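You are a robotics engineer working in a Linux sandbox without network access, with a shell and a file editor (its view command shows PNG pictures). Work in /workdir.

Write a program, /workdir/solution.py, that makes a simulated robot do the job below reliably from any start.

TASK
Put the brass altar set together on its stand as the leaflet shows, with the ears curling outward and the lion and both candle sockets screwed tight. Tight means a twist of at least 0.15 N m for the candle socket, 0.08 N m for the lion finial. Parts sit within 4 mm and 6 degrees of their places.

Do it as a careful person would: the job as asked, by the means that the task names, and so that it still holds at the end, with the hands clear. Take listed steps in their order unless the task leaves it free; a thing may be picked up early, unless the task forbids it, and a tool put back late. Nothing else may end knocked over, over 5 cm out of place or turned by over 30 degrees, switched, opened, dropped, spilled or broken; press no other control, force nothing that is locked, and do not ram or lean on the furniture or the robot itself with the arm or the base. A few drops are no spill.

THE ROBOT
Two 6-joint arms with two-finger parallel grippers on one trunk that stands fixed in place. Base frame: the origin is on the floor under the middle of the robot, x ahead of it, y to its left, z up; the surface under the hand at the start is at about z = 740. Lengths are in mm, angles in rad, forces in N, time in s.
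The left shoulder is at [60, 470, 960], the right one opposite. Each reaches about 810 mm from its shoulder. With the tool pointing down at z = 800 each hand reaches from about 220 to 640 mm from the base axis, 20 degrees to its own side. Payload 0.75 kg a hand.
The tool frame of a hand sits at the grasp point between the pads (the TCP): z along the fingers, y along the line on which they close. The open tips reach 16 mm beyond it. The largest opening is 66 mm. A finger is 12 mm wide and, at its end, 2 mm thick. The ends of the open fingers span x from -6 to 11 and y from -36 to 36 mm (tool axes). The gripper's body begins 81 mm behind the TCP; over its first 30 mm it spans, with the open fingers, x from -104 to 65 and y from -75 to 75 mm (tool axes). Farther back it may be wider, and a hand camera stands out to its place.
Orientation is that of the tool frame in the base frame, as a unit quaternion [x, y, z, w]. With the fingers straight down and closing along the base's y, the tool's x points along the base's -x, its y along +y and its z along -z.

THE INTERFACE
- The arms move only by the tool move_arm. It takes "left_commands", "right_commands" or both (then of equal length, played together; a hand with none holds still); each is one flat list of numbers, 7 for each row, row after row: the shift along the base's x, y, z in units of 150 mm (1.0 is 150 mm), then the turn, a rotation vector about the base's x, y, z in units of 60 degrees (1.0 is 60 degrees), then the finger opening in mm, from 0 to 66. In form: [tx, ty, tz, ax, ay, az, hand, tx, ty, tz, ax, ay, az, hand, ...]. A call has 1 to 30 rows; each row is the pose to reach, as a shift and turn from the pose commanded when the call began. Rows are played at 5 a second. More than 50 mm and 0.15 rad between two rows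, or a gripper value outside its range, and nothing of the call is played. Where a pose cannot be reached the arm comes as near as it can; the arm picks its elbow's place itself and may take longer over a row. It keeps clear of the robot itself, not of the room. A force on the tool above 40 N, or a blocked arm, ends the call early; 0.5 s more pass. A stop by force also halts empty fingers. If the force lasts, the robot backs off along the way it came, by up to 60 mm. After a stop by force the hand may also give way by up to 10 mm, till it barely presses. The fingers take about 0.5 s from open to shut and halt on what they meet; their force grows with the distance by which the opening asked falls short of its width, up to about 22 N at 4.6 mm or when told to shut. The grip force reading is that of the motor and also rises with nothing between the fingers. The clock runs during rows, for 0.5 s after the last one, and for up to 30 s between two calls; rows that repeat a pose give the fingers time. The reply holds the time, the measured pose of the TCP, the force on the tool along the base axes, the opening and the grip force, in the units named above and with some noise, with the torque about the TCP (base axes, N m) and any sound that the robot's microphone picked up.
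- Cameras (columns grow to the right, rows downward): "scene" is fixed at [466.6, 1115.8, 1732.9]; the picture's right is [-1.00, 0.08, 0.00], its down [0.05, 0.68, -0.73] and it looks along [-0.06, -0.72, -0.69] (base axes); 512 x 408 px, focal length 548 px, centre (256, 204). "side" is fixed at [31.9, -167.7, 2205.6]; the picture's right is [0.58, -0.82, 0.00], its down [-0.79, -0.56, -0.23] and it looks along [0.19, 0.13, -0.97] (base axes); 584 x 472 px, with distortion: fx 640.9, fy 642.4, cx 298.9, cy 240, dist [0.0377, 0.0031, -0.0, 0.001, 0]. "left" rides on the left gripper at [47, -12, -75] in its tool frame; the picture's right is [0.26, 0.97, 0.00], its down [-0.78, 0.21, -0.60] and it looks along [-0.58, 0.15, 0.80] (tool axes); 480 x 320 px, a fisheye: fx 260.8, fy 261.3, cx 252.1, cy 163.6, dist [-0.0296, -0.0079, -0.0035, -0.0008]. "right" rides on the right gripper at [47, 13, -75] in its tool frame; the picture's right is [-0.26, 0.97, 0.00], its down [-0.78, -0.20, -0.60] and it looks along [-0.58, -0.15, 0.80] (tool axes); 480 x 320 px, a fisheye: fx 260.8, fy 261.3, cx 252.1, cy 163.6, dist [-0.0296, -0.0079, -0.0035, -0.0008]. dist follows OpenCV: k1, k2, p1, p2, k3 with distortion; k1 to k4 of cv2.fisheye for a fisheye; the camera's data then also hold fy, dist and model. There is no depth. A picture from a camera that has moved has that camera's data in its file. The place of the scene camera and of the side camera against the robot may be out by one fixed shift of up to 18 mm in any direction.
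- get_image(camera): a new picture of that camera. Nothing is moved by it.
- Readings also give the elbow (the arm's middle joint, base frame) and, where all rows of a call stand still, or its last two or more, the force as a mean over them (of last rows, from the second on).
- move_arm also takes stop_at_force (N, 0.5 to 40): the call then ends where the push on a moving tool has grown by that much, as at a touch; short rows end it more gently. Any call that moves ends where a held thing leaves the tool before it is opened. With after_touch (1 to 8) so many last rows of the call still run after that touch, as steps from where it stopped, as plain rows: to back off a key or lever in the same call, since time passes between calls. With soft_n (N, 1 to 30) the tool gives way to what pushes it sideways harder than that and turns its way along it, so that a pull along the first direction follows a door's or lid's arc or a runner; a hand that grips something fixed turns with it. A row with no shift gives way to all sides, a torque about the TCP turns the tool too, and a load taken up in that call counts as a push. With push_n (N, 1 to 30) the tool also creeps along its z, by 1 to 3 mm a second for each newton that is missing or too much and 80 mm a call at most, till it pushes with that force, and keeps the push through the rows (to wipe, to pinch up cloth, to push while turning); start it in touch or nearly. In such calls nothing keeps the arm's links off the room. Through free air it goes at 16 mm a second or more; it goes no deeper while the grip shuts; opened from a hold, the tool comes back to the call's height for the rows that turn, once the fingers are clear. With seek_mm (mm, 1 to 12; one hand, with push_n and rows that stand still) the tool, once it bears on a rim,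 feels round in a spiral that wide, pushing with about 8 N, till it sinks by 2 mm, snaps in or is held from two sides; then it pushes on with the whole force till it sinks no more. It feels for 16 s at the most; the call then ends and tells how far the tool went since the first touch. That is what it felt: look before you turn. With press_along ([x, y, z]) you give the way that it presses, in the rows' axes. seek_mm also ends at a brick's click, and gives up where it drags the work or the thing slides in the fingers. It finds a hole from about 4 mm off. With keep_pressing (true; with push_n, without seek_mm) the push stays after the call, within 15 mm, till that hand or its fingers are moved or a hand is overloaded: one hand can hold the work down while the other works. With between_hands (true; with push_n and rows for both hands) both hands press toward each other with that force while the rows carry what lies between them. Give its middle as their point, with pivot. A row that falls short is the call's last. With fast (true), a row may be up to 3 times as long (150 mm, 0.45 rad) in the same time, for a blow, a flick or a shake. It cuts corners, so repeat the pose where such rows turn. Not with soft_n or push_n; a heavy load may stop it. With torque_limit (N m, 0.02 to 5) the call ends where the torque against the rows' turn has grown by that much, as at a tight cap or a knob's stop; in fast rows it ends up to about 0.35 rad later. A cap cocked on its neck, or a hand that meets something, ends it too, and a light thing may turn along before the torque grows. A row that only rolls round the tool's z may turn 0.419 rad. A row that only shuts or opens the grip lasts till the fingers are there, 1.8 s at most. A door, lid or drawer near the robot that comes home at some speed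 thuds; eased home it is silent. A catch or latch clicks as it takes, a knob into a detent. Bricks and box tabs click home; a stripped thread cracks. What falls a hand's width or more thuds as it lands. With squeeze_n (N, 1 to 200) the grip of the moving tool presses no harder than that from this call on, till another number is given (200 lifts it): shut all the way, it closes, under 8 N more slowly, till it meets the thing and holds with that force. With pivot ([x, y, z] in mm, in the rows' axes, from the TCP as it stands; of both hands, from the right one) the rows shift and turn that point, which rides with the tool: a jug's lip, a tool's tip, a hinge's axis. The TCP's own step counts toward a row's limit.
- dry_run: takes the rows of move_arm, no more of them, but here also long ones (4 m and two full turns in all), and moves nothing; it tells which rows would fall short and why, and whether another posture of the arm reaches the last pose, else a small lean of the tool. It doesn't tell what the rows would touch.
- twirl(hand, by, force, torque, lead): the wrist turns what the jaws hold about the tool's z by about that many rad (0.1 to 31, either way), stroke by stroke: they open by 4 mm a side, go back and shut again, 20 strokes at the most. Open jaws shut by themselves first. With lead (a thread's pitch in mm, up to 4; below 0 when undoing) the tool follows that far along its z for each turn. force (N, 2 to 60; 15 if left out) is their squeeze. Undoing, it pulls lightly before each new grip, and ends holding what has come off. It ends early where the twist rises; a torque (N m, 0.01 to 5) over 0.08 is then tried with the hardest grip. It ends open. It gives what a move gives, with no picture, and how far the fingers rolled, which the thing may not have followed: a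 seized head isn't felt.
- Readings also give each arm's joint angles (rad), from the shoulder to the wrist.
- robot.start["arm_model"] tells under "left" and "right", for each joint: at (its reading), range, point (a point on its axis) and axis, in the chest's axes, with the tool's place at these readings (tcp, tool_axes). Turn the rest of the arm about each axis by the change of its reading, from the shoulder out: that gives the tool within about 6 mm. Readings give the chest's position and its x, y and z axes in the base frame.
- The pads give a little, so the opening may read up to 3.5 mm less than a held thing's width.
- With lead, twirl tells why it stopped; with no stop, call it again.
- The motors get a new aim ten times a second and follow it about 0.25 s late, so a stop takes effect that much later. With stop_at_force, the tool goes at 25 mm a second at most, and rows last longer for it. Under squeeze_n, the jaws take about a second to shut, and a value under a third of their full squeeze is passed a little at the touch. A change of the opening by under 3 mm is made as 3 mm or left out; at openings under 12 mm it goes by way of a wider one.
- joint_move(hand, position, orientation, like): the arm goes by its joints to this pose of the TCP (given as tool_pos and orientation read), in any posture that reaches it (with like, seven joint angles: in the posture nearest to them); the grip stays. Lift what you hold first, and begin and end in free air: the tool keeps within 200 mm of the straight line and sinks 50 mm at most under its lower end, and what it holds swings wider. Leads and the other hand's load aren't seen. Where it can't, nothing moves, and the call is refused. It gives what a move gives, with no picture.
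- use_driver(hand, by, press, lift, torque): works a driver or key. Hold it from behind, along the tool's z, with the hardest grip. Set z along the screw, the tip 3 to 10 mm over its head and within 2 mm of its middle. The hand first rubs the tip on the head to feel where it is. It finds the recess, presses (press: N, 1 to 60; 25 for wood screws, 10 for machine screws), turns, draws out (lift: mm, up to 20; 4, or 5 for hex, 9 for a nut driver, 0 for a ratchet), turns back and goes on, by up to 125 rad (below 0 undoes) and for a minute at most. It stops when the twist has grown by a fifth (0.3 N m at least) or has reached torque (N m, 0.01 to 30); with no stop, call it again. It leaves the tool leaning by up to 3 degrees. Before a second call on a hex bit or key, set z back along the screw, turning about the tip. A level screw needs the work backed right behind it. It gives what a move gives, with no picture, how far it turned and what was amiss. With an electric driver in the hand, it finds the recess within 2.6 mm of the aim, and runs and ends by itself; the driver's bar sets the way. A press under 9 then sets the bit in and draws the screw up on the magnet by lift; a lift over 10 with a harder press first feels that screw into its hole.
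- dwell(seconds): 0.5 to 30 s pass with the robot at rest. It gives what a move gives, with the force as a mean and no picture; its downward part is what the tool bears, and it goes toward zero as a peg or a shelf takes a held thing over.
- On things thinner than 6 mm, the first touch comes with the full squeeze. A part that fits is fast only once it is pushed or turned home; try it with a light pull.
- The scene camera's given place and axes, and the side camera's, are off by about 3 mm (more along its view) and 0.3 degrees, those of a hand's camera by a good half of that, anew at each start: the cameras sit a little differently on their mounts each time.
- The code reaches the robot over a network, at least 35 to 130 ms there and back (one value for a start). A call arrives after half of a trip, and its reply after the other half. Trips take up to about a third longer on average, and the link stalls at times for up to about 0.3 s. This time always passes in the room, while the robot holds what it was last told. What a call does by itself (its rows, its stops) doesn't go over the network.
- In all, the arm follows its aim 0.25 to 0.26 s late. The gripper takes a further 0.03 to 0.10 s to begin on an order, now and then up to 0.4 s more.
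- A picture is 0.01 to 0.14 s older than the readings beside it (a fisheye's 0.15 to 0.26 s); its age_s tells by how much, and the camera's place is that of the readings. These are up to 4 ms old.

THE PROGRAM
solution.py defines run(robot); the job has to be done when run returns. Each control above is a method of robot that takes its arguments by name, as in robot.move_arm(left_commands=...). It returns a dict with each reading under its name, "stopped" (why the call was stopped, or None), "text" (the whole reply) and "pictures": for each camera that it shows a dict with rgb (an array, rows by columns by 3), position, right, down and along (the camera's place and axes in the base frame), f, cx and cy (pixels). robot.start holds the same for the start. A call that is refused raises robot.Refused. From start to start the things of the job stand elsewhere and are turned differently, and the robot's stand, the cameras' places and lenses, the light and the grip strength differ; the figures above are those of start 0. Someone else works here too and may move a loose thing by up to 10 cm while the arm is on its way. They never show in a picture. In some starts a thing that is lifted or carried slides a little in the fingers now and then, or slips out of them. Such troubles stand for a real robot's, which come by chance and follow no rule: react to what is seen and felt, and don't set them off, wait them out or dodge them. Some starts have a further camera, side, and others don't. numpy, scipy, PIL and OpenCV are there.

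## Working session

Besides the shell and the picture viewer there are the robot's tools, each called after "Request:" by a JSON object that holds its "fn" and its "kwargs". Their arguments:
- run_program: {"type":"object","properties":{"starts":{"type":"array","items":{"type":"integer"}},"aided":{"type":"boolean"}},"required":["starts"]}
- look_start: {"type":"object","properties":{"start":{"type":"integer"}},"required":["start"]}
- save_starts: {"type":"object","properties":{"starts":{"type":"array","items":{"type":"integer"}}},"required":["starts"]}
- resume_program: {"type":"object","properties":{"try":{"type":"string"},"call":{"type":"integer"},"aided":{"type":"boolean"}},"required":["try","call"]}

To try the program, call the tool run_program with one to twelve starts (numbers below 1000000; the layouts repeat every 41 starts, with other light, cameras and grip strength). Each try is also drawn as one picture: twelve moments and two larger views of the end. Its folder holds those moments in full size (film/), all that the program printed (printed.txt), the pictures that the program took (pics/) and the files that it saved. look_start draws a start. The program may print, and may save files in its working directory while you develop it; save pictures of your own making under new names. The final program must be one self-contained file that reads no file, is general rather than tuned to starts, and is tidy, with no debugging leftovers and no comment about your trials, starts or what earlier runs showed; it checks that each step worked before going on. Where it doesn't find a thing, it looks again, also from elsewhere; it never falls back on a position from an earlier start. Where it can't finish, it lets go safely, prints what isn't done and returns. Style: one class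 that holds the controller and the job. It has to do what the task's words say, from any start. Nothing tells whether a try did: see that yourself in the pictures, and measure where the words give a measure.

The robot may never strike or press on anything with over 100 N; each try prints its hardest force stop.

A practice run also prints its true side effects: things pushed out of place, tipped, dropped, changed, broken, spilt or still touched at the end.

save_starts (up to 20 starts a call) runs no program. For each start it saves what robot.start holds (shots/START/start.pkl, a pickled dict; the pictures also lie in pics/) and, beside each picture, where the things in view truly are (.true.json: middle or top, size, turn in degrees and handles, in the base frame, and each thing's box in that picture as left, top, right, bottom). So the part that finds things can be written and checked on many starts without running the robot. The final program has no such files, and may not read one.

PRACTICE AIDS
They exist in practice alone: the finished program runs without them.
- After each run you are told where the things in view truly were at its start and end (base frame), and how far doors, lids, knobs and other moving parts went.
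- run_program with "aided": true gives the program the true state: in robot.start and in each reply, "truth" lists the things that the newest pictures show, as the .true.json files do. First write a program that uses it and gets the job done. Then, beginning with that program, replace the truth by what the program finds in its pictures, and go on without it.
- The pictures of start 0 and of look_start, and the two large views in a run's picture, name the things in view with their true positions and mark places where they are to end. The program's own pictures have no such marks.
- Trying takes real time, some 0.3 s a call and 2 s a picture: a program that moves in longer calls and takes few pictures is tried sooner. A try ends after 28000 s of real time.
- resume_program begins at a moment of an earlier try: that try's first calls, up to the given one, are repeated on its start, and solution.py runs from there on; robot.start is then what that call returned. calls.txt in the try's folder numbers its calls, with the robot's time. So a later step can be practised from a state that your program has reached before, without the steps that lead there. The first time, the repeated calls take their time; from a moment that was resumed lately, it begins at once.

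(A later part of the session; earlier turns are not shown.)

```bash
cd /workdir && cat src/g_work.py
```

```text
    # ------------------------------------------------------------ looking

    def survey(self):
        """Pictures of the whole table from both hands."""
        cams = []
        for arm, other in (self.arms, self.arms[::-1]):
            self.swing(other, [REST * MIRROR[other.hand]], opening=66)
            for q in SURVEY * MIRROR[arm.hand]:
                self.swing(arm, [q], opening=66)
                cams.append(self.picture(arm))
        return cams

    def study(self, cams):
        self.find_stand(cams)
        self.search(cams)
        self.reabsorb(cams)
        self.search(cams)
        self.search(cams, split=True)
        self.map_room([self.pose_camera(cam) for cam in cams])

    def follow(self, cams, thing, reach):
        """Fits a thing to the last of these pictures. Where it suits them clearly better after a shift within a
        reach, it is taken to have shifted."""
        before, frame = self.belief(), PADS if thing.holder else pose(thing.T[:3, 3])
        self.loosen(thing, 0.05 * reach, frame)
        self.absorb(cams[-1], [thing])
        stay, fit = self.belief(), thing.fit
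        if fit is not None and fit < 0.7:
            self.believe(before)
            carrier = self.tool(thing.holder) if thing.holder else np.eye(4)
            T = best_pose([self.pose_camera(cam, thing) for cam in cams], thing.form.mesh, carrier @ thing.T,
                          carrier @ frame, reach, self.rng, 5)[0]
            self.put(thing, inverse(carrier) @ T, 0.25 * reach, thing.holder, frame)
            for cam in cams:
                self.absorb(cam, [thing])
            if (thing.fit or 0) < max(fit + 0.1, 0.3):
                self.believe(stay)
            else: self.say("shifted", thing.kind, round(fit, 2), round(thing.fit, 2), twist_of(inverse(frame) @ thing.T @ inverse(before[2][(thing.span[0] - 48) // 6][0]) @ frame) / spread(1, 1))  # dev

    def look(self, arm, thing=None, reach=None, also=()):
        """Takes a picture and learns from it; a thing may be sought in it within a reach."""
        cam = self.picture(arm)
        self.absorb(cam, [other for other in self.things if other is not thing])
        if thing:
            self.follow([*also, cam], thing, reach)
        return cam

    def seek(self, thing):
        """Looks for a lost thing round the place where it was last, and then all over the table."""
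        cams, lines = [], []
        spot = np.r_[thing.T[:2, 3], TABLE_Z + 20]
        for arm in sorted(self.arms, key=lambda arm: length(SHOULDER[arm.hand][:3, 3] - spot)):
            self.park(self.other(arm))
            for steep in (1.0, 0.75):
                q = self.viewpoint(arm, [spot], lines[-2:], steep, 260.0)
                if q is not None:
                    self.travel(arm, q, 66)
                    cams.append(self.look(arm))
                    lines.append(unit((spot - cams[-1].T[:3, 3]) * [1, 1, 0]))
            self.search(cams)
            if not thing.lost:
                return
        for arm in self.arms[::-1]:
            self.park(self.other(arm))
            for q in SURVEY * MIRROR[arm.hand]:
                self.travel(arm, q, 66)
                cams.append(self.look(arm))
            self.search(cams)
            self.search(cams, split=True)
            if not thing.lost:
                return
        raise RuntimeError(f"the {thing.kind} isn't to be seen")

    # ------------------------------------------------------------ taking and placing

    def move(self, arm, *goals, **options):
        """A straight move that has to get there."""
        stopped = self.line(arm, *goals, **options)
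        if stopped or length(self.tool(arm)[:3, 3] - goals[-1][:3, 3]) > 9:
            raise RuntimeError(f"the {arm.hand} hand was stopped short")

    def settle(self, arm, target, within, tries=3):
        """Brings the tool to a pose, as closely as its readings tell."""
        for _ in range(tries):
            miss = twist_of(inverse(target) @ self.tool(arm))
            if length(miss[3:]) < within and length(miss[:3]) < 1.2 * within * DEG:
                break
            self.move(arm, target, speed=12.0)

    def leave(self, arm):
        """Takes a hand out of the narrow place that it is in."""
        steps, arm.way_out = arm.way_out, []
        goals = list(itertools.accumulate(steps, lambda T, step: raised(T, *step), initial=self.tool(arm)))[1:]
        if goals:
            self.line(arm, *goals, speed=10.0)

    def reach_for(self, arm, thing, grasp, width, up):
        """Brings the open fingers round a thing, to the tool pose grasp in its frame, and looks at it on the way."""
        reach = SLIDE if thing.holder else spread((0, 0, 8 * (thing.form.turns < 3)), (7, 7, 0))
        known, back = self.where(thing), 35 if up else 45
        self.travel(arm, self.joints(arm, raised(known @ grasp, up, back)), opening_for(width))
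        self.look(arm, thing, reach)
        self.say("near", thing.kind, thing.fit and round(thing.fit, 2), "moved", twist_of(inverse(known) @ self.where(thing)) / spread(1, 1))  # dev
        if thing.fit is not None and thing.fit < 0.25 and not thing.holder:
            self.unseat(thing)
            thing.lost = True
            raise RuntimeError(f"the {thing.kind} is no longer where it was")
        self.settle(arm, raised(self.where(thing) @ grasp, up, back), 2.5)
        arm.way_out = [(up, back)]
        self.move(arm, self.where(thing) @ grasp, speed=10.0)
        self.look(arm, thing, 0.5 * reach)
        self.say("at", thing.fit and round(thing.fit, 2), "off", twist_of(inverse(self.where(thing) @ grasp) @ self.tool(arm)) / spread(1, 1))  # dev
        self.settle(arm, self.where(thing) @ grasp, 1.0, 2)

    def shut(self, arm, thing, hold):
        before = self.tool(arm)  # dev
        self.fingers(arm, 0)
        self.say("gap", arm.gap, "of", hold.width, "moved", twist_of(inverse(before) @ self.tool(arm))[3:])  # dev
        if not max(hold.width - 6, 0.4 * hold.width) < arm.gap < hold.width + 6.5:
            raise RuntimeError(f"the fingers missed the {thing.kind}")

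    def take_over(self, arm, thing, hold):
        """Notes that a thing now rides in the fingers, which have centred it."""
        T = inverse(self.tool(arm)) @ self.where(thing)
        T = at(y=-carry(T, hold.point)[1]) @ T
        self.put(thing, T, spread((1.0, 1.5, 2.0), (0.8, 0.3, 0.6)), arm, pose(carry(T, hold.point)))
        arm.held, arm.hold = thing, hold

    def unseat(self, thing):
        if thing.seat:
            thing.seat.thing, thing.seat.done, thing.seat = None, False, None

    def pick(self, arm, thing, hold):
        costs, places = self.pick_costs(arm, thing)
        index = next(k for k, option in enumerate(thing.form.holds) if option is hold)
        grasp = inverse(thing.T) @ places[costs[index].argmin()] @ hold.T
        self.park(self.other(arm))
        self.shunned.append((thing, arm.hand, hold))
        self.reach_for(arm, thing, grasp, hold.width, 35)
        self.shut(arm, thing, hold)
        self.take_over(arm, thing, hold)
        arm.way_out = [((thing.seat.rise if thing.seat else 15) + 20, 0)]
        self.unseat(thing)
        self.leave(arm)
        self.look(arm, thing, SLIDE)
        self.say("held", thing.fit and round(thing.fit, 2), "in hand", twist_of(grasp @ thing.T) / spread(1, 1), "gap", arm.gap)  # dev
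        self.shunned.pop()

    def hand_over(self, arm, T, hold):
        """Holds a thing out at a pose, where the other hand takes it."""
        thing, taker = arm.held, self.other(arm)
        self.park(taker)
        self.travel(arm, self.joints(arm, T @ inverse(thing.T)))
        self.look(arm, thing, SLIDE)
        self.settle(arm, T @ inverse(thing.T), 3.0)
        self.reach_for(taker, thing, hold.T, hold.width, 0)
        self.shut(taker, thing, hold)
        taker.way_out, arm.way_out, arm.held = [], [(0, 45)], None
        self.take_over(taker, thing, hold)
        self.fingers(arm, opening_for(arm.hold.width))
        self.look(arm, thing, SLIDE)
        self.leave(arm)
        self.look(taker, thing, SLIDE)
        self.say("taken", thing.fit and round(thing.fit, 2), "in hand", twist_of(hold.T @ thing.T) / spread(1, 1), "gap", taker.gap)  # dev

    def offset(self, thing, seat):
        """Where a thing's foot is against its seat, along the base's axes."""
        return self.where(thing)[:3, 3] - self.goal(seat)[:3, 3]

    def align(self, arm, seat, target, lines):
        """Brings the held thing just over its seat's mouth, while the other hand watches from the side, across
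        the lines of sight that have been used."""
        thing, viewer = arm.held, self.other(arm)
        self.look(arm, thing, SLIDE)
        self.settle(arm, target(seat.rise + 7), 1.5, 2)
        own = self.look(arm, thing, SLIDE)
        foot = self.where(thing)[:3, 3]
        points = [foot + 4 * UP, foot - 11 * UP, carry(self.where(thing), thing.form.mesh.middle)]
        lines += [] if lines else [unit(foot - own.T[:3, 3])]
        q = self.viewpoint(viewer, points, lines[-2:], 0.3) if seat.base else None
        if q is not None:
            self.travel(viewer, q, 66)
            before, fit = self.offset(thing, seat), thing.fit  # dev
            cam = self.look(viewer, thing, SLIDE, [own])
            lines.append(unit(foot - cam.T[:3, 3]))
            self.say("view", fit and round(fit, 2), thing.fit and round(thing.fit, 2), length(foot - cam.T[:3, 3]).round(), "cos", (lines[-1] @ lines[0]).round(2), "changed", self.offset(thing, seat) - before)  # dev
        for attempt in range(6):
            self.move(arm, target(seat.rise + 10), target(seat.rise + 3), speed=5.0, rest=3)
            self.look(arm if q is None or attempt % 2 else viewer, thing, SLIDE)
            self.say("hover", self.offset(thing, seat) - seat.rise * UP, "lean", (lean_of(self.where(thing)) / DEG).round(1))  # dev
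            tilt = lean_of(inverse(self.goal(seat)) @ self.where(thing))
            if length(self.offset(thing, seat)[:2]) < seat.play * (1 + 0.1 * attempt) and tilt < (1.3 + 0.2 * attempt) * DEG:
                break

    def place(self, arm, seat):
        thing, lines = arm.held, []
        hold = Rec(T=inverse(thing.T), width=arm.hold.width)
        turn = self.turns_at(seat, thing)[self.seat_costs(arm, thing, seat, [hold])[0].argmin()]

        def target(height):
            return raised(self.goal(seat) @ turn @ inverse(thing.T), height)

        def tell(what):  # dev
            self.say(what, "off", twist_of(inverse(self.goal(seat) @ turn) @ self.where(thing)) / spread(1, 1), "F", arm.force, "fit", thing.fit and round(thing.fit, 2))  # dev

        self.park(self.other(arm))
        self.travel(arm, self.joints(arm, target(seat.rise + 20)))
        arm.way_out = [(25, 0)]
        for attempt in range(4):
            self.align(arm, seat, target, lines)
            self.line(arm, target(max(seat.rise - 9, -3)), speed=3.0, learn=False)
            self.look(arm, thing, SLIDE)
            tell("entered")  # dev
            sunk = seat.rise - self.offset(thing, seat)[2]
            if not seat.base or sunk > (1.0 if thing.form.thread else min(4.0, seat.rise - 3.0)):
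                break
            self.line(arm, target(seat.rise + 8), speed=5.0, learn=False)
        else:
            raise RuntimeError(f"the {thing.kind} doesn't go in")
        arm.way_out = [(seat.rise + 20, 0)]
        self.park(self.other(arm))
        if seat.rise > 7 and not thing.form.thread:
            self.line(arm, target(-3), speed=8.0, learn=False)
            tell("down")  # dev
        self.let_go(arm, seat)
        arm.way_out = [(35, 35)]
        self.leave(arm)
        self.look(arm, thing, spread(3, 4))
        tell("left")  # dev
        arm.way_out = [(seat.rise - 30, 0)] * (seat.rise > 30)
        self.leave(arm)
        if seat.base:
            seat.done = not thing.form.thread and self.sits(seat)

    def let_go(self, arm, seat):
        thing, T = arm.held, self.where(arm.held)
        arm.held = None
        if seat.base:
            T, thing.seat, seat.thing = righted(T), seat, thing
            self.jog(seat)
        self.put(thing, T, spread((0.5, 0.5, 1.5), (1, 1, 1.5)) if seat.base else spread(2, 1.5), frame=pose(T[:3, 3]))
        self.fingers(arm, opening_for(arm.hold.width))

    def jog(self, seat):
        """Allows that the things under a seat have been pushed about in their play."""
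        for base in self.bases_of(seat):
            share = 0.2 if base.kind == "stand" else 1.0
            self.loosen(base, share * spread((0.1, 0.1, 1.0 * (base.form.turns < 3)), (0.6, 0.6, 0.05)))

    def sits(self, seat):
        """Whether a part is seen to sit in its seat."""
        offset, thing = self.offset(seat.thing, seat), seat.thing
        return length(offset[:2]) < 3.5 and offset[2] < 3.5 and lean_of(thing.T) < 5 * DEG

    # ------------------------------------------------------------ screwing

    def turn(self, arm, axis, angle, speed, **options):
        """Turns the tool clockwise about an upright axis. Returns why it stopped and how far it turned."""
        start = self.tool(arm)
        way = self.joints(arm, about(axis, at(yaw=-np.linspace(0, angle, 60))) @ start)
        stopped = self.play(arm, self.paced(arm, np.unwrap(way, axis=0), speed), learn=False, **options)
        return stopped, (20 * DEG - yaw_of(self.tool(arm) @ inverse(start))) % (2 * np.pi) - 20 * DEG

    def stroke(self, arm, thing, span, drags):
        """Turns a gripped part by up to an angle while pressing on it, in small steps once its twist rises.
        Drags collects the wrist's twists while the part runs freely. Returns the angle and the highest twist."""
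        thread, axis, turned, twist, highest, steps = thing.form.thread, pose(thing.T[:3, 3]), 0.0, 0.0, 0.0, 0
        while span - turned > 3 * DEG and twist < thread.twist + 0.13:
            arm.press = thread.press
            if steps:
                stopped, angle = self.turn(arm, axis, 3.5 * DEG, 12.0, rest=1)
            else:
                stopped, angle = self.turn(arm, axis, min(span - turned, 180 * DEG), 38.0, rest=1, torque_limit=0.07)
            along = -self.tool(arm)[:3, 2]
            turned, twist = turned + angle, (arm.torque @ along - np.median(drags)) / along[2]
            self.say("turned", round(turned / DEG), "twist", round(twist, 2), "M", arm.torque, "F", arm.force, "gap", arm.gap, "z", round(self.tool(arm)[2, 3] - axis[2, 3], 1))  # dev
            if stopped and "torque" not in stopped or arm.gap < thread.holds[0].width - 5:
                break
            if not stopped and not steps:
                drags.append(arm.torque @ along)
            steps, highest = 3 if stopped or twist > 0.06 else max(steps - 1, 0), max(highest, twist)
        arm.press = 0.0
        self.play(arm, arm.q[None], learn=False, rest=1)
        return turned, highest

    def screw(self, seat):
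        """Screws the part that stands on its thread down, stroke by stroke, until it is tight."""
        thing, thread = seat.thing, seat.thing.form.thread
        arm, hold, yaws = self.best_stroke(seat)
        self.say("screw", arm.hand, "pitch", np.round(lean_of(hold.T @ DOWN) / DEG), "span", round((yaws[0] - yaws[-1]) / DEG))  # dev
        self.park(self.other(arm))
        drags, total, twist = [0.1], 0.0, 0.0
        while twist < thread.twist + 0.13:
            if total > 2 * np.pi * (seat.rise + 1):
                raise RuntimeError(f"the {thing.kind} doesn't get tight")
            first = 0
            if thread.flats is not None:
                off = abs(wrap(yaws[:-6, None] - yaw_of(thing.T) - thread.flats, np.pi)).min(1)
                first = np.argmin(np.maximum(off, 8 * DEG) + 0.12 * (yaws[0] - yaws[:-6]))
            poses = pose(thing.T[:3, 3]) @ at(yaw=yaws) @ hold.T
            if total:
                way = self.joints(arm, poses[first:max(last, first) + 1][::-1])
                self.swing(arm, way, 42.0)
                self.look(arm, thing, spread((0, 0, 25 * (thing.form.turns < 3)), (2, 2, 2)))
                self.say("stroke", "off", self.offset(thing, seat), "yaw", round(yaw_of(thing.T) / DEG), "total", round(total / DEG), "fit", thing.fit and round(thing.fit, 2))  # dev
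                self.settle(arm, pose(thing.T[:3, 3]) @ at(yaw=yaws[first]) @ hold.T, 1.2, 2)
            else:
                self.reach_for(arm, thing, inverse(thing.T) @ poses[first], hold.width + 2, 35)
            self.shut(arm, thing, hold)
            angle, twist = self.stroke(arm, thing, yaws[first] - yaws[-1], drags)
            self.fingers(arm, opening_for(hold.width + 2), 2)
            total, last = total + max(angle, 20 * DEG), min(first + int(angle / (5 * DEG)), len(yaws) - 1)
            if thing.form.turns < 3:
                thing.T = about(pose(thing.T[:3, 3]), at(yaw=-angle)) @ thing.T
            thing.T = raised(thing.T, -angle / (2 * np.pi) * (self.offset(thing, seat)[2] > 0))
            self.loosen(thing, spread((0.3, 0.3, 8 * (thing.form.turns < 3)), (0.6, 0.6, 0.3)))
            self.jog(seat)
        self.leave(arm)
        self.look(arm, thing, spread((0, 0, 25 * (thing.form.turns < 3)), (2, 2, 2)))
        self.say("tight", round(twist, 2), "total", round(total / DEG), "off", self.offset(thing, seat), "yaw", round(yaw_of(thing.T) / DEG))  # dev
        seat.done = self.sits(seat)

    # ------------------------------------------------------------ the job

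    def next_leg(self, seats):
        """A thing for one of these seats, which are for one kind of part, and its first leg."""
        things = [thing for thing in self.all_of(seats[0].kind) if not (thing.seat and thing.seat.done or thing.lost)]
        legs = [[self.plan(thing, seat, relay=False) for seat in seats] for thing in things]
        pairings = [list(zip(order, range(len(seats)))) for order in itertools.permutations(range(len(things)))]
        pairs = min(pairings, key=lambda pairs: sum(min(legs[t][s].cost, 12) for t, s in pairs))
        t, s = min(pairs, key=lambda pair: (not things[pair[0]].holder, legs[pair[0]][pair[1]].cost))
        return things[t], self.plan(things[t], seats[s]) if legs[t][s].cost > RELAY_COST + 1.5 else legs[t][s]

    def carry_out(self, thing, leg):
        self.say("leg", thing.kind, leg.arm.hand, "cost", round(leg.cost, 2), "pitch", np.round(lean_of(leg.hold.T @ DOWN) / DEG), "width", leg.hold.width, "swap" if leg.swap else "relay" if leg.seat is None or leg.seat.base is None else "")  # dev
        if leg.cost == np.inf:
            raise RuntimeError(f"no hand can bring the {thing.kind} to its place")
        if not thing.holder:
            self.pick(leg.arm, thing, leg.hold)
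        if leg.swap:
            self.hand_over(leg.arm, *leg.swap)
        else:
            self.place(leg.arm, leg.seat)

    def hemmed_in(self):
        """A loose thing that the parts before it would put out of reach, and its leg to a better place."""
        for thing in self.things[2:]:
            if not (thing.lost or thing.seat or thing.kind == "ear"):
                last = max(k for k, seat in enumerate(self.seats) if seat.kind == thing.kind)
                self.ghosts = [entry for seat in self.seats[:last] if not seat.thing
                               for entry in placed(KINDS[seat.kind].solids, self.goal(seat))]
                later = min((self.pick_costs(arm, thing)[0].min(1) + [hold.cost for hold in thing.form.holds]).min()
                            for arm in self.arms)
                leg = self.plan(thing, None) if later > 4.5 and self.ghosts else None
                self.ghosts = []
                if leg and leg.cost < later + RELAY_COST:
                    return thing, leg
        return None

    def step(self):
        """Does the next piece of the job."""
        kind = next(seat.kind for seat in self.seats if not seat.done)
        seats = [seat for seat in self.seats if seat.kind == kind and not seat.done]
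        lost = [thing for thing in self.all_of(kind) if thing.lost]
        loose = [seat for seat in seats if seat.thing and seat.thing.form.thread]
        self.mark(kind)  # dev
        if lost:
            self.seek(lost[0])
        elif loose:
            self.screw(loose[0])
        else:
            early = self.hemmed_in() if kind in ("burner", "foot") and not any(arm.held for arm in self.arms) else None
            self.carry_out(*(early or self.next_leg(seats)))

    def recover(self):
        """Brings the hands out of where something went wrong."""
        for arm in self.arms:
            arm.press = 0.0
            if not arm.held and arm.opening < 1:
                self.fingers(arm, opening_for(max(arm.gap, arm.hold.width if arm.hold else 0)))
            self.leave(arm)

    def work(self):
        if self.room is None:
            self.study(self.survey())
        mishaps = 0
        while mishaps < MISHAPS and not all(seat.done for seat in self.seats):
            try:
                self.step()
            except RuntimeError as mishap:
                print(f"Trying again: {mishap}.")
                mishaps += 1
                self.recover()
        for arm in self.arms:
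            self.park(arm)


def run(robot):
    AltarJob(robot).work()
```

```bash
cd /workdir && cat build.py dev/wrap.py dev/off.py dev/sh.py dev/snap.py dev/plan1.py; ls dev runs snap
```

```text
"""build.py [final]: concatenates src into build/prog.py and solution.py (with the dev wrapper unless 'final')."""
import glob, re, sys, os
parts=[re.sub(r'^from [a-z]_\w+ import \*\n','',open(f).read(),flags=re.M).strip('\n') for f in sorted(glob.glob('/workdir/src/[a-z]_*.py'))]
text=parts[0]
for p in parts[1:]:
    text+=('\n\n' if p.startswith('    ') else '\n\n\n')+p
text+='\n'
os.makedirs('/workdir/build',exist_ok=True)
open('/workdir/build/prog.py','w').write(text)
if 'final' in sys.argv:
    text=''.join(l for l in text.splitlines(True) if not l.rstrip().endswith('# dev'))
    open('/workdir/solution.py','w').write(text)
else:
    extra=open('/workdir/dev/wrap.py').read()
    for a in sys.argv[1:]: extra+='\n'+(open(a).read() if os.path.exists(a) else a)+'\n'
    open('/workdir/solution.py','w').write(text+'\n\n'+extra)
print(len(text.splitlines()),'lines')
import pickle, time, os, sys, traceback, copy
np.set_printoptions(precision=2, suppress=True, linewidth=200)
RESUME = None


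def pack(reply):
    r = dict(reply)
    r['pictures'] = {c: {**p, 'rgb': cv2.imencode('.png', np.asarray(p['rgb']))[1]} for c, p in reply.get('pictures', {}).items()}
    return r


class Logged:
    def __init__(s, robot):
        s.robot, s.start, s.Refused, s.count, s.wall = robot, robot.start, robot.Refused, 0, 0.0
        s.f = open('log.pkl', 'wb'); s.truth = {}; s.clock = 0; s.old = {}
        s.put('start', {}, robot.start)

    def put(s, name, k, r):
        pickle.dump(('call', s.count, name, k, pack(r)), s.f); s.f.flush()
        s.clock = r.get('clock', s.clock)
        if r.get('truth'): s.truth = r['truth']

    def __getattr__(s, name):
        def call(**k):
            t = time.time(); s.count += 1
            if s.count in s.old:
                assert s.old[s.count][0] == name, (s.count, name)
                r = dict(s.old[s.count][2]); r['pictures'] = {c: {**p, 'rgb': cv2.imdecode(p['rgb'], 1)} for c, p in r['pictures'].items()}
                s.put(name, k, r)
                return r
            r = getattr(s.robot, name)(**k); s.wall += time.time() - t
            s.put(name, k, r)
            return r
        return call


class Dev(AltarJob):
    def state(s):
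        d = {k: v for k, v in vars(s).items() if k not in ('robot',)}
        forms = [t.form for t in s.things]
        for t in s.things: t.form = None
        b = pickle.dumps(d)
        for t, f in zip(s.things, forms): t.form = f
        return b

    def restore(s, b):
        vars(s).update(pickle.loads(b))
        for t in s.things: t.form = KINDS[t.kind]

    def mark(s, tag, *more):
        import zlib
        print(f'== {s.robot.count} t={s.robot.clock:.0f} cpu={time.process_time():.0f} {tag}', flush=True)
        open(f'state_{s.robot.count}.z', 'wb').write(zlib.compress(s.state(), 1))

    def say(s, *a):
        if s.robot.count + 1 in getattr(s.robot, 'old', ()): return
        print(f'[{s.robot.count}]', *a, flush=True)

    def picture(s, arm):
        cam = super().picture(arm); cam.call = s.robot.count
        return cam

    def absorb(s, cam, *a, **k):
        before = [(None if t.lost else inverse(s.pose_camera(cam).T) @ s.where(t)) for t in s.things]
        out = super().absorb(cam, *a, **k)
        if hasattr(s.robot, 'f'):
            pickle.dump(('seen', getattr(cam, 'call', 0), cam.arm.hand, cam.T, [T for _, T in cam.bodies[:4]],
                         [(t.kind, b, inverse(cam.T) @ s.where(t), t.fit, t.holder is not None) for t, b in zip(s.things, before) if not t.lost]), s.robot.f)
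        return out


def run(robot):
    t0 = time.time()
    robot = Logged(robot)
    if RESUME:
        import zlib
        job = Dev.__new__(Dev); job.robot = robot; robot.count = RESUME[1]
        if len(RESUME) > 2:
            with open(f'/workdir/runs/{RESUME[2]}/log.pkl', 'rb') as f:
                while RESUME[3] not in robot.old:
                    r = pickle.load(f)
                    if r[0] == 'call': robot.old[r[1]] = r[2:]
        job.restore(zlib.decompress(open(f'/workdir/runs/{RESUME[0]}/state_{RESUME[1]}.z', 'rb').read()))
    else:
        job = Dev(robot)
    try:
        job.work()
    except Exception:
        print(traceback.format_exc()[-1500:])
    job.mark('end')
    print(f'wall {time.time() - t0:.0f} in calls {robot.wall:.0f}')
import sys; sys.path[:0]=['/workdir/build','/workdir/dev']
from prog import *
from util import save, grid, truth, start
import glob, zlib
exec(open('/workdir/dev/wrap.py').read().split('def run(')[0])
NAMES={'altar stand':'stand','candlestick foot':'foot','brass baluster':'baluster','wax catcher':'catcher','brass sleeve':'sleeve','altar candle':'candle','brass incense burner':'burner','burner ear':'ear','burner lid':'lid','candle socket':'socket','lion finial':'lion'}
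def folder(tag): return sorted(glob.glob(f'/workdir/runs/{tag}*'),key=len)[0] if not os.path.isdir(f'/workdir/runs/{tag}') else f'/workdir/runs/{tag}'
def log(tag):
    calls={}; seen={}
    with open(folder(tag)+'/log.pkl','rb') as f:
        while True:
            try: r=pickle.load(f)
            except Exception: break
            if r[0]=='call': calls[r[1]]=r[2:]
            else: seen[r[1]]=r[2:]
    return calls,seen
def unpack(r):
    r=dict(r); r['pictures']={c:{**p,'rgb':cv2.imdecode(p['rgb'],1)} for c,p in r['pictures'].items()}; return r
class Replay:
    Refused=RuntimeError
    def __init__(s,calls,count=0): s.calls=calls; s.count=count; s.start=unpack(calls[min(calls)][2]); s.clock=0
    def __getattr__(s,name):
        if name in('f','old'): raise AttributeError
        def call(**k):
            s.count+=1; assert s.calls[s.count][0]==name,(s.count,name); return unpack(s.calls[s.count][2])
        return call
class Off(Dev):
    def mark(s,*a): pass
def state(tag,n):
    job=Off.__new__(Off); job.restore(zlib.decompress(open(f'{folder(tag)}/state_{n}.z','rb').read())); job.robot=Replay(log(tag)[0],n); return job
def surveyed(tag):
    job=Off(Replay(log(tag)[0])); return job,job.survey()
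def compare(job,tr):
    st=job.things[0]; ts=[t for t in tr if t['name']=='altar stand'][0]
    d=np.array(ts['centre'])[:2]-st.T[:2,3]; out=f'shift {d.round(1)} dyaw {wrap(ts["yaw"]-yaw_of(st.T)/DEG,180):.2f} '
    for t in job.things[1:]:
        if t.lost: out+=f' {t.kind}:LOST'; continue
        c=[x for x in tr if NAMES[x['name']]==t.kind]
        if not c: continue
        V=t.form.mesh.V; mid=carry(job.where(t),(V.min(0)+V.max(0))/2)
        e=min((np.array(x['centre'])[:2]-mid[:2]-d for x in c),key=length)
        out+=f' {t.kind[:3]}:{length(e):.1f}'
    return out
def overlay(p,bodies,s=2,colors=None):
    cam=read_camera(p); im=cv2.resize(np.array(p['rgb']),None,fx=s,fy=s,interpolation=cv2.INTER_CUBIC)
    e=visible_edges(cam,bodies,range(len(bodies)),2.5)
    if e is not None:
        for (u,v),b in zip(e.uv,e.body):
            cv2.circle(im,(int((u+.5)*s*4),int((v+.5)*s*4)),2 if s<3 else 4,(0,255,0) if bodies[b][0] in FINGERS[:0] or any(bodies[b][0] is f for f in FINGERS) else (255,0,255),-1,shift=2)
    return im
def shot(L,n,s=2,before=False,plain=False):
    calls,seen=L; p=list(unpack(calls[n][2])['pictures'].values())[0]
    if plain or n not in seen: im=cv2.resize(np.array(p['rgb']),None,fx=s,fy=s,interpolation=cv2.INTER_CUBIC)
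    else:
        hand,T,F,th=seen[n]
        im=overlay(p,list(zip(FINGERS*2,F))+[(KINDS[k].mesh,b if before else a) for k,b,a,fit,held in th if b is not None or not before],s)
    cv2.putText(im,str(n),(5,18),0,.6,(255,255,0),2); return im
def topview(job,s=4):
    h=(job.room<1).sum(2)*8; im=np.zeros(h.shape+(3,),np.uint8); im[...,1]=np.clip(job.bare,0,60)*1.5+30*(job.bare>0); im[...,0]=np.clip(h*0.7+60*(h>0),0,255)
    im=cv2.resize(im,None,fx=s,fy=s,interpolation=cv2.INTER_NEAREST)
    for t in job.things:
        if t.lost: continue
        P=carry(job.where(t),t.form.mesh.V); uv=((P[:,:2]-GRID[0,0])/8+.5)[:,::-1]*s
        cv2.polylines(im,[cv2.convexHull(uv.astype(np.int32))],True,(255,255,0),1)
    return np.ascontiguousarray(im[::-1,::-1])
PAL=np.array([(0,0,0),(255,220,0),(120,60,20),(255,0,0),(255,170,140),(60,60,60),(0,160,160),(0,0,255)])
def classes(cam): return np.clip(np.tensordot(cam.stuff/255,PAL,(0,0)),0,255).astype(np.uint8)
import re
def notes(r): return [l[:220] for l in r['text'].split('\n') if not re.match(r'(left|right)(_| joints allow)|clock|chest',l)]
def qof(r,h): return np.array(r[h+'_joint angles'])[JOINTS]*SENSE[h]
from off import *
L=log(sys.argv[1]); args=sys.argv[2:]; s=1; cols=4; kw={}
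ns=[]
for a in args:
    if a.startswith('s='): s=float(a[2:])
    elif a.startswith('c='): cols=int(a[2:])
    elif a in('plain','before'): kw[a]=True
    elif '-' in a: lo,hi=map(int,a.split('-')); ns+=[n for n in L[0] if lo<=n<=hi and L[0][n][0]=='get_image']
    else: ns.append(int(a))
save('a.png',grid([shot(L,n,s,**kw) for n in ns],cols))
"""Replays a run with the code that made it and keeps the state before each follow()."""
from off import *
import io, contextlib
tag=sys.argv[1]; first=min(int(f.split('_')[-1][:-2]) for f in glob.glob(folder(tag)+'/state_*.z'))
job=state(tag,first); out=open(f'/workdir/snap/{tag}.pkl','wb'); old=Off.follow
def follow(s,cams,thing,reach):
    forms=[t.form for t in s.things]
    for t in s.things: t.form=None
    d={k:v for k,v in vars(s).items() if k not in('robot','room','bare')}
    lite=[Rec(call=c.call,arm=c.arm,stances=c.stances) for c in cams]
    pickle.dump((s.robot.count,zlib.compress(pickle.dumps((d,lite,thing,reach)),1)),out)
    for t,f in zip(s.things,forms): t.form=f
    old(s,cams,thing,reach)
Off.follow=follow
with contextlib.redirect_stdout(io.StringIO()):
    try: job.work()
    except Exception as e: print(repr(e),file=sys.stderr)
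print(tag,job.robot.count)
"""Plans all steps on layouts from the truth (no motion)."""
from off import *
def layout(n):
    class R: start=start(n)
    job=Off(R); tr=truth(n); job.robot=Replay({0:(0,0,pack(start(n)))})
    for x in tr:
        t=next(t for t in job.all_of(NAMES[x['name']]) if t.lost); V=t.form.mesh.V; mid=(V.min(0)+V.max(0))/2
        T=at(*x['centre'][:2],TABLE_Z+5*(t.kind in('ear','candle')),x['yaw']*DEG)@at(-mid[0],-mid[1])
        job.put(t,T,spread(1,1))
    c=[t.T[:3,3] for t in job.all_of('candle')]; e=job.all_of('ear')[0]
    job.put(job.all_of('rack')[0],at(*np.mean(c,0)[:2],TABLE_Z,yaw_of(e.T)),spread(1,1))
    st=job.things[0].T; cells=GRID[::2,::2]; X,Y=cells[...,0],cells[...,1]
    near=min(t.T[0,3] for t in job.things if not t.lost)-45
    far=max([near+440]+[t.T[0,3]+t.form.footing+8 for t in job.things if not t.lost and -420<t.T[1,3]<100 and t.kind not in('stand','rack')])
    taken=(X>far)&(Y>-400)&(Y<70); table=(X>near)&(X<near+700)&(Y>-600)&(Y<680)
    job.room=ndimage.distance_transform_edt(~np.repeat(taken[...,None],42,2),8).astype(np.float32); job.bare=ndimage.distance_transform_edt(table&~taken,8)
    for t in job.things:
        if t.lost:
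            P=job.spare_places(t,50); P=P[length(P[:,:3,3]-st[:3,3]).argsort()[8]]
            if t.kind=='lion': P=P@t.form.rests[1]
            job.put(t,P,spread(1,1))
    return job
def simulate(job):
    out=''; tries=0
    while not all(s.done for s in job.seats):
        kind=next(s.kind for s in job.seats if not s.done); seats=[s for s in job.seats if s.kind==kind and not s.done]
        early=job.hemmed_in() if kind in('burner','foot') and not any(a.held for a in job.arms) and tries<4 else None
        t,leg=early or job.next_leg(seats); h=leg.hold
        pitch=lean_of(h.T@DOWN)/DEG*np.sign(-h.T[2,0]+1e-9); tag='E' if early else '~' if leg.swap else '*' if leg.seat.base is None else ''
        if leg.cost>2.5 or tag: out+=f' {t.kind[:3]}{tag}:{leg.arm.hand[0]}{pitch:.0f}/w{h.width:.0f}={leg.cost:.1f}'
        tries+=1
        for a in job.arms: a.held=None
        if leg.swap and tries<5 and leg.cost<np.inf:
            o=job.other(leg.arm); o.held,o.hold,t.holder,t.T=t,leg.swap[1],o,inverse(leg.swap[1].T); continue
        seat=leg.seat if leg.cost<np.inf and tries<5 else seats[0]
        t.T,t.holder=job.goal(seat),None
        if seat.base is not None:
            t.seat,seat.thing,seat.done=seat,t,True; tries=0
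            if t.form.thread:
                try:
                    arm,h,y=job.best_stroke(seat); span=(y[0]-y[-1])/DEG
                    if span<200: out+=f' [{kind[:3]} {arm.hand[0]}{lean_of(h.T@DOWN)/DEG:.0f}:{span:.0f}]'
                except RuntimeError: out+=f' [{kind} NONE]'
    return out
if __name__=='__main__':
  for n in map(int,sys.argv[1:]):
    t=time.time(); print(n,simulate(layout(n)),f'{time.time()-t:.0f}s',flush=True)
dev:
__pycache__
ba3.py
chk.py
crops.py
design.py
m_014_start19.pkl
meas.py
off.py
plan1.py
sh.py
snap.py
t1.py
t2.py
t3.py
t4.py
util.py
wrap.py
x_lift.py
x_noears.py
x_screw.py
x_screw2.py
x_screw3.py
x_views.py

runs:
004_start1
005_start0
006_start0
007_start0
008_start0
009_start12
009_start3
009_start5
009_start8
010_start3
010_start5
011_start1
011_start17
011_start2
011_start6
012_start12
012_start19
013_start12
013_start19
013_start2
014_start12
014_start19
014_start3
015_start19
016_start19
017_start19
018_start19
019_start19
020_start19
021_start0
021_start2
021_start3
021_start4
021_start6
021_start7
022_start7

snap:
021_start0.pkl
021_start2.pkl
021_start3.pkl
021_start4.pkl
021_start6.pkl
021_start7.pkl
```

```bash
cd /workdir && ls runs/021_start2 | head -50; cut -c1-170 runs/021_start2/printed.txt | grep -v "turned\|stopped: " | head -230
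```

```text
calls.txt
film
film.png
log.pkl
pics
printed.txt
solution.py
state_1020.z
state_1046.z
state_1098.z
state_125.z
state_158.z
state_187.z
state_286.z
state_312.z
state_337.z
state_364.z
state_38.z
state_396.z
state_422.z
state_453.z
state_479.z
state_506.z
state_531.z
state_616.z
state_640.z
state_67.z
state_754.z
state_778.z
state_803.z
state_861.z
state_914.z
state_930.z
state_95.z
state_952.z
state_974.z
== 38 t=64 cpu=17 burner
[38] leg burner left cost 0.06 pitch 0.0 width 56 
[41] near burner 0.86 moved [ 0.07 -0.    0.09  0.07  0.19  0.02]
[43] at 0.81 off [ 0.01  0.12 -0.23 -0.76  0.05 -0.95]
[46] gap 55.5 of 56 moved [-0.31  0.62 -0.82]
[48] held 0.78 in hand [-0.23 -0.2   0.18  1.06 -0.61 -1.19] gap 55.5
[50] shifted burner 0.34 0.72 [ 0.36 -0.12 -0.04 -0.07  0.34  5.95]
[55] view 0.73 0.52 259.0 cos 0.08 changed [-0.02  0.95 -0.1 ]
[57] hover [-1.29  0.84  0.57] lean 0.4
[59] hover [0.21 2.03 3.  ] lean 0.2
[61] hover [-1.08  0.95  2.26] lean 0.4
[63] entered off [0.01 0.06 0.24 0.33 0.89 1.07] F [-0.37  1.23  5.05] fit 0.74
[67] left off [ 0.36 -0.04  0.33  0.02  1.18  1.2 ] F [-0.32  0.47 -3.1 ] fit 0.87
== 67 t=133 cpu=20 ear
[67] leg ear right cost 0.56 pitch 15.0 width 7.5 
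[70] near ear 0.8 moved [ 0.07 -0.08 -0.43  0.14  0.12 -0.01]
[72] at 0.73 off [ 0.04  0.08 -0.66 -1.86 -0.05 -0.88]
[75] gap 6.9 of 7.5 moved [ 0.46 -0.18 -0.09]
[77] held 0.82 in hand [-0.08  0.76 -0.75 -0.95 -0.18  0.07] gap 6.9
[84] view 0.68 0.4 250.0 cos 0.12 changed [ 0.15 -0.23  0.56]
[86] hover [-1.35 -2.6  -0.56] lean 0.7
[88] hover [-0.23  0.2   0.51] lean 0.4
[90] entered off [-0.23  0.23  0.17 -1.21 -0.18  9.53] F [1.35 0.78 1.62] fit 0.71
[92] down off [ 0.33  0.18  0.18 -1.11  1.18  0.4 ] F [5.12 5.6  4.01] fit 0.71
[95] left off [ 0.51 -0.23 -0.55 -2.68  1.27  0.86] F [ 0.05 -0.27 -2.61] fit None
== 95 t=186 cpu=22 ear
[95] leg ear left cost 0.79 pitch 30.0 width 7.5 
[98] near ear 0.85 moved [ 0.2   0.06  0.94 -0.01 -0.13  0.02]
[100] shifted ear 0.6 0.73 [ 0.   -0.    3.78  0.45 -4.08  0.  ]
[100] at 0.73 off [ 2.09 -0.09  3.49  3.16 -2.22 -2.57]
[102] gap 7.2 of 7.5 moved [-0.32 -0.51 -0.01]
[104] held 0.74 in hand [ 1.06  0.33 -0.69 -2.6   1.6  -0.71] gap 7.2
[111] view 0.72 0.54 249.0 cos 0.32 changed [ 0.07 -0.48  0.16]
[113] hover [-1.77  1.14  0.09] lean 0.5
[115] hover [0.   0.95 1.68] lean 0.4
[117] hover [-0.17  0.07  3.15] lean 0.4
[119] entered off [ 0.22 -0.08  0.12  0.23  0.46 10.46] F [0.   0.89 0.83] fit 0.69
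[122] down off [-0.19 -0.13 -0.33 -0.44  0.1   0.53] F [ 2.49 -5.85 10.14] fit 0.69
[125] left off [ 0.02  0.22 -0.11  0.15  0.22  1.2 ] F [-6.17  9.05 -1.33] fit 0.85
== 125 t=252 cpu=25 lid
[125] leg lid right cost 1.24 pitch 30.0 width 56 
[128] near lid 0.79 moved [ 0.    0.   -0.02 -0.09 -0.09  0.01]
[130] at 0.79 off [ 0.27 -0.32 -0.24 -0.78 -2.21 -0.48]
[133] gap 56.1 of 56 moved [0.64 1.5  0.3 ]
[135] held 0.77 in hand [ 0.17 -0.06 -0.33  0.96 -0.12  0.74] gap 56.1
[142] view 0.7 0.39 226.0 cos 0.22 changed [-0.05 -0.13 -0.2 ]
[144] hover [-0.56 -1.84 -1.47] lean 1.0
[146] hover [-1.45 -0.84 -2.67] lean 0.9
[148] shifted lid 0.38 0.53 [ 1.95  0.68 -0.63 -0.03 -0.88  0.37]
[148] hover [-1.66  0.59  1.17] lean 2.0
[150] hover [-2.6  -1.44 -1.59] lean 1.0
[152] hover [-0.97 -0.54 -0.4 ] lean 0.7
[154] entered off [-0.29 -0.16 -0.2   0.94  0.13  0.38] F [-1.73 -2.16  3.  ] fit 0.74
[158] left off [-0.52  0.08 -0.13  0.88 -0.34 -0.34] F [ 1.41  2.3  -2.78] fit 0.63
== 158 t=311 cpu=27 lion
[158] leg lion left cost 2.96 pitch 60.0 width 27.6 
[161] near lion 0.78 moved [ 0.05  0.06 -0.07 -0.06  0.09 -0.29]
[163] at 0.48 off [ 0.4  -0.07 -0.56  1.61 -1.06 -0.1 ]
[166] gap 27.9 of 27.6 moved [-0.1  -0.1  -0.28]
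[168] held 0.61 in hand [-0.86  0.64  2.1  -0.27  0.8   1.29] gap 27.9
[175] view 0.42 0.74 207.0 cos -0.04 changed [-0.   -0.29 -0.4 ]
[177] hover [-1.17  0.34  2.15] lean 0.5
[179] hover [-0.14  2.35  2.2 ] lean 0.9
[181] hover [-0.46  0.43  1.12] lean 0.5
[183] shifted lion 0.38 0.48 [ 0.86 -1.13 -1.72  0.44  0.38 -0.81]
[183] entered off [ 0.38  0.97  1.9   0.48 -0.16  6.92] F [-2.55  2.49  8.03] fit 0.48
[187] left off [0.32 0.44 1.91 0.35 0.1  7.14] F [-1.29  0.32 -3.54] fit 0.66
== 187 t=369 cpu=30 lion
[187] screw left pitch 0.0 span 330
[189] near lion 0.71 moved [ 0.28  0.08 -0.67 -0.42 -0.48 -0.57]
[191] at 0.5 off [ 0.33  0.   -0.12 -0.55 -0.87 -0.43]
[194] gap 25.2 of 27 moved [ 0.19 -0.23 -0.18]
[201] stroke off [-0.06 -0.41  6.04] yaw 123 total 230 fit 0.52
[203] gap 25.2 of 27 moved [ 0.24 -0.17 -0.05]
[214] stroke off [-0.52 -0.38  5.29] yaw 168 total 544 fit 0.59
[217] gap 25.2 of 27 moved [-0.05  0.33 -0.15]
[224] stroke off [-0.   -0.24  4.88] yaw -56 total 774 fit 0.49
[226] gap 25.5 of 27 moved [ 0.55 -0.27 -0.15]
[237] stroke off [-0.66 -0.22  3.59] yaw -10 total 1088 fit 0.45
[239] gap 25.5 of 27 moved [-0.07 -0.02 -0.43]
[246] stroke off [ 0.12 -0.33  2.8 ] yaw 124 total 1323 fit 0.44
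[248] gap 25.5 of 27 moved [ 0.38  0.05 -0.04]
[259] stroke off [-0.53 -0.4   2.37] yaw 170 total 1637 fit 0.54
[261] gap 25.5 of 27 moved [-0.86 -0.36 -1.52]
[268] stroke off [ 0.05 -0.33  1.93] yaw -56 total 1871 fit 0.48
[270] gap 25.5 of 27 moved [ 0.58 -0.36 -0.24]
[277] stroke off [-0.56 -0.16  0.67] yaw -10 total 2186 fit 0.4
[280] gap 25.5 of 27 moved [-0.86  0.28 -0.35]
[286] tight 0.47 total 2206 off [-0.26 -0.01  0.75] yaw -18
== 286 t=619 cpu=33 foot
[286] leg foot left cost 0.03 pitch 0.0 width 6 
[288] near foot 0.86 moved [ 0.02  0.   -0.   -0.19 -0.16  0.  ]
[291] at 0.8 off [ 0.03  0.23  0.21 -0.62 -2.02 -1.08]
[294] gap 5.4 of 6 moved [-0.62  0.17  0.07]
[296] held 0.85 in hand [ 0.03 -0.06  0.05  1.05  0.18 -0.36] gap 5.4
[303] view 0.84 0.47 293.0 cos 0.43 changed [-0.29  0.07  0.04]
[305] hover [-0.06 -0.12  1.69] lean 0.2
[307] entered off [-0.1  -0.2   0.13  0.17 -0.34  1.22] F [-4.02  3.19  7.28] fit 0.8
[312] left off [-0.05 -0.07  0.18  0.52 -0.37  1.07] F [ 0.05  0.74 -3.35] fit 0.84
== 312 t=664 cpu=36 foot
[312] leg foot left cost 0.64 pitch 30.0 width 6 
[314] near foot 0.81 moved [ 0.    0.    0.    0.13 -0.11  0.  ]
[316] at 0.83 off [-0.62 -0.38  0.36 -2.06  1.71 -2.67]
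[319] gap 5.1 of 6 moved [-0.71  1.39  0.03]
[321] held 0.79 in hand [ 0.5   0.05 -0.27  0.49  0.43  1.21] gap 5.1
[329] view 0.95 0.35 279.0 cos 0.33 changed [-0.46 -0.44  0.25]
[331] hover [-0.58  0.07  0.33] lean 0.3
[333] entered off [ 0.82  0.02 -0.16  0.03 -0.85  1.64] F [ 0.02 -2.35  6.72] fit 0.93
[337] left off [ 0.07  0.09 -0.28  0.03 -2.14  0.19] F [ 0.34  0.23 -2.98] fit 0.93
== 337 t=710 cpu=38 baluster
[337] leg baluster left cost 0.6 pitch 45.0 width 25 
[339] near baluster 0.81 moved [-0.01  0.02 -0.   -0.27 -0.14  0.02]
[341] at 0.85 off [ 0.17 -0.23  0.06 -0.76  0.16  0.16]
[342] gap 23.4 of 25 moved [ 3.35 -0.18 -2.01]
[344] held 0.82 in hand [ 0.58 -0.59  0.21  1.02  0.84 -2.5 ] gap 23.1
[350] view 0.37 0.77 246.0 cos 0.09 changed [-0.39 -0.38 -1.04]
[352] hover [-0.68 -1.85  2.79] lean 0.6
[354] hover [1.66 0.5  2.68] lean 0.9
[356] hover [-0.62  0.01  1.73] lean 0.1
[358] entered off [  0.29  -0.35   0.05   1.2    0.47 115.84] F [ 1.54 -0.36  0.92] fit 0.45
[360] down off [ 0.17  0.46 -0.08 -0.2   0.53  1.72] F [-0.39  0.85  6.85] fit 0.45
[363] left off [ 0.05 -0.2  -0.22  0.62 -0.15  2.72] F [-1.35 -0.01 -2.87] fit 0.4
== 364 t=764 cpu=41 baluster
[364] leg baluster right cost 0.64 pitch 30.0 width 25 
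[367] near baluster 0.84 moved [ 0.    0.01  0.   -0.22 -0.1   0.03]
[369] at 0.83 off [ 0.29  0.18  0.12  0.02 -0.01  1.18]
[372] gap 23.4 of 25 moved [-2.1  -1.92 -4.55]
[374] held 0.81 in hand [ 0.06  0.04  0.11  0.92 -1.2  -4.04] gap 23.1
[381] view 0.68 0.79 267.0 cos 0.18 changed [ 0.6   0.53 -0.44]
[383] hover [ 0.95 -0.46  3.51] lean 0.7
[385] hover [-1.33 -1.21  0.64] lean 1.0
[387] hover [0.   0.62 1.87] lean 0.6
[389] entered off [ -0.35  -0.24  -0.25   0.25   0.32 115.76] F [-1.07 -0.11  0.47] fit 0.69
[392] down off [ 0.46  0.27 -0.28 -1.51  1.61  1.77] F [-0.98 -1.52  6.44] fit 0.69
[395] left off [-0.03 -0.14 -0.35 -0.64  1.2   1.35] F [ 1.24  1.28 -2.9 ] fit 0.83
== 396 t=830 cpu=44 catcher
[396] leg catcher left cost 0.02 pitch 0.0 width 23 
[399] near catcher 0.82 moved [ 0.   -0.02  0.   -0.18 -0.11  0.  ]
[401] at 0.78 off [-0.17  0.09 -0.02  0.64 -0.57  0.27]
[402] gap 23.4 of 23 moved [-0.  0.  0.]
[404] held 0.82 in hand [-0.46 -0.82  0.    0.8  -0.37  0.45] gap 23.4
[410] view 0.84 0.41 255.0 cos 0.22 changed [-0.21  0.23 -0.33]
[412] hover [-1.24  0.28  0.99] lean 0.3
[414] hover [-0.11 -0.81  4.75] lean 0.8
[416] entered off [-0.02 -0.02  0.32 -0.4   0.71 68.17] F [ 0.3  -0.17  0.37] fit 0.84
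[418] down off [-0.12 -0.14  0.07  1.28 -0.45  1.37] F [0.02 0.24 8.31] fit 0.84
[421] left off [-0.17  0.    0.03  1.4  -0.62  1.35] F [-0.04  0.57 -3.1 ] fit 0.88
== 422 t=882 cpu=47 catcher
[422] leg catcher right cost 0.07 pitch 15.0 width 23 
[425] near catcher 0.79 moved [-0.    0.01 -0.   -0.03 -0.1  -0.  ]
[427] at 0.71 off [ 0.18  0.05  0.09 -1.13  1.2  -0.59]
[430] gap 23.1 of 23 moved [-0.33 -0.63 -0.2 ]
[432] held 0.85 in hand [ 0.1  -0.96  0.31  0.05 -0.07  0.38] gap 23.1
[438] view 0.78 0.5 275.0 cos 0.1 changed [-0.33 -0.15 -0.44]
[440] hover [-0.48  0.67  1.14] lean 0.3
[442] hover [-1.58 -0.81  1.31] lean 0.1
[444] hover [0.19 0.25 0.65] lean 0.3
[446] entered off [ 0.35 -0.29  0.05  0.07  0.4  68.59] F [1.27 2.27 0.53] fit 0.79
[449] down off [ 0.34 -0.56 -0.34  1.78 -0.04  0.2 ] F [ 0.96 -0.17  4.48] fit 0.79
[452] left off [ 0.06  0.18 -0.33  1.09  0.79  1.2 ] F [ 0.2   0.29 -2.87] fit 0.81
== 453 t=943 cpu=49 sleeve
[453] leg sleeve left cost 0.04 pitch 15.0 width 23 
[456] near sleeve 0.82 moved [ 0.   -0.   -0.    0.13 -0.11  0.01]
[458] at 0.84 off [ 0.04  0.19 -0.07  0.21 -0.29  0.01]
[459] gap 24.0 of 23 moved [0.57 0.13 0.23]
[461] held 0.71 in hand [ 0.2  -0.44 -0.09  0.66  0.51  0.39] gap 24.0
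[467] view 0.57 0.69 268.0 cos 0.28 changed [-0.02  0.04 -0.21]
[469] hover [0.69 0.47 2.85] lean 0.1
[471] hover [ 0.02 -0.21  2.49] lean 0.2
[473] entered off [-0.09  0.12  0.12  0.47 -0.37 42.62] F [ 0.9  -0.91  1.56] fit 0.61
[475] down off [-0.09 -0.04 -0.09  0.78 -0.25  1.9 ] F [ 0.46 -0.37  9.17] fit 0.61
[478] left off [ 0.09 -0.09 -0.12  0.69  0.09  1.76] F [-0.98  0.28 -3.14] fit None
== 479 t=994 cpu=52 sleeve
[479] leg sleeve right cost 0.39 pitch 30.0 width 23 
[482] near sleeve 0.89 moved [ 0.01 -0.01  0.   -0.12  0.01 -0.  ]
[484] at 0.67 off [ 0.29  0.14 -0.12  1.28  0.1   0.23]
[486] gap 23.7 of 23 moved [-0.31 -0.37 -0.03]
[488] held 0.73 in hand [-0.13  0.07 -0.02 -0.56 -0.48  0.34] gap 23.7
[496] view 0.66 0.6 232.0 cos 0.09 changed [-0.24 -0.19 -0.03]
[498] hover [-0.03  0.26  2.55] lean 0.3
[500] entered off [ 0.32 -0.1  -0.28  0.17  0.2  43.22] F [1.17 0.29 1.47] fit 0.59
[502] down off [ 0.19 -0.51 -0.2   1.39  0.37  1.41] F [-0.65 -1.05  5.22] fit 0.59
[505] left off [ 0.16  0.08 -0.25  0.64  0.38  1.45] F [ 0.45  0.74 -3.19] fit 0.82
== 506 t=1052 cpu=54 socket
[506] leg socket left cost 0.19 pitch 15.0 width 27 
[510] near socket 0.79 moved [-0.01  0.   -0.   -0.08  0.15  0.  ]
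[512] at 0.87 off [ 0.5  -0.14  0.08 -1.02 -2.96  0.29]
[514] gap 25.5 of 27 moved [-0.85  0.45 -0.12]
[516] held 0.92 in hand [-0.32 -0.16 -0.08  1.15 -0.16  0.8 ] gap 25.5
[523] view 0.84 0.65 241.0 cos 0.1 changed [-0.   -0.04 -0.23]
[525] hover [0.06 0.17 3.57] lean 0.2
[527] entered off [ 0.12 -0.75  0.07 -0.52 -0.19  6.1 ] F [1.12 0.57 9.55] fit 0.84
[531] left off [-0.   -0.02 -0.06 -0.39 -0.27  5.73] F [-0.6  -0.33 -3.17] fit 0.91
== 531 t=1104 cpu=56 socket
[531] screw left pitch 0.0 span 335
[534] near socket 0.9 moved [-0.06  0.12 -0.   -0.1  -0.23 -0.02]
[536] at 0.9 off [ 0.05 -0.19 -0.13  0.18 -0.38 -0.97]
[539] gap 26.7 of 28 moved [-0.4  -0.33 -0.31]
[546] stroke off [ 0.28 -0.33  5.19] yaw 121 total 335 fit 0.88
[548] gap 27.0 of 28 moved [-0.6   0.68 -0.05]
[559] stroke off [-0.08 -0.23  4.32] yaw 121 total 670 fit 0.87
[562] gap 27.3 of 28 moved [-0.77  0.75  0.54]
[569] stroke off [-0.13 -0.03  3.48] yaw 121 total 1004 fit 0.88
[572] gap 27.3 of 28 moved [0. 0. 0.]
[579] stroke off [-0.17  0.05  2.51] yaw 121 total 1339 fit 0.89
[582] gap 27.0 of 28 moved [ 0.12 -0.   -0.15]
[616] tight 0.31 total 1541 off [ 0.01 -0.28  2.11] yaw 121
== 616 t=1314 cpu=57 socket
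[616] leg socket right cost 0.54 pitch 30.0 width 27 
[619] near socket 0.91 moved [-0.01 -0.01  0.    0.2  -0.11 -0.  ]
[621] at 0.76 off [ 0.18  0.1   0.12  0.19 -0.66 -0.78]
[624] gap 26.1 of 27 moved [0. 0. 0.]
[626] held 0.77 in hand [-0.12  0.11  0.54 -0.41 -0.23 -0.6 ] gap 26.1
[632] view 0.73 0.73 237.0 cos 0.16 changed [0.03 0.07 0.16]
[634] hover [-0.46 -0.29  3.07] lean 0.0
[636] entered off [-0.4   0.44 -0.26  0.26  0.27  5.53] F [-1.19 -0.59  4.36] fit 0.73
[640] left off [-0.01  0.3  -0.21  0.12  0.52  5.19] F [ 0.12 -0.01 -3.14] fit 0.87
== 640 t=1362 cpu=59 socket
[640] screw right pitch 15.0 span 160
[642] shifted socket 0.05 0.43 [ 0.   -0.    0.    5.79  1.29 -0.  ]
[642] near socket 0.43 moved [-0.    0.   -0.    5.28  2.66  0.04]
[645] shifted socket 0.02 0.67 [-0.   -0.   -0.   -5.88 -1.62  0.  ]
[645] at 0.67 off [ 0.72  0.09 -0.11  0.51 -6.29 -6.14]
[648] gap 27.6 of 28 moved [-0.03  0.45  0.06]
[653] stroke off [ 0.22 -0.48  4.97] yaw -15 total 160 fit 0.73
[656] gap 26.4 of 28 moved [ 0.03 -0.1  -0.05]
[665] stroke off [ 0.26 -1.02  4.75] yaw -15 total 319 fit 0.67
[668] gap 27.6 of 28 moved [ 0.48  0.45 -0.81]
[677] stroke off [-0.24  0.03  4.55] yaw -15 total 478 fit 0.65
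[679] gap 27.9 of 28 moved [-0.07  0.31  0.06]
```

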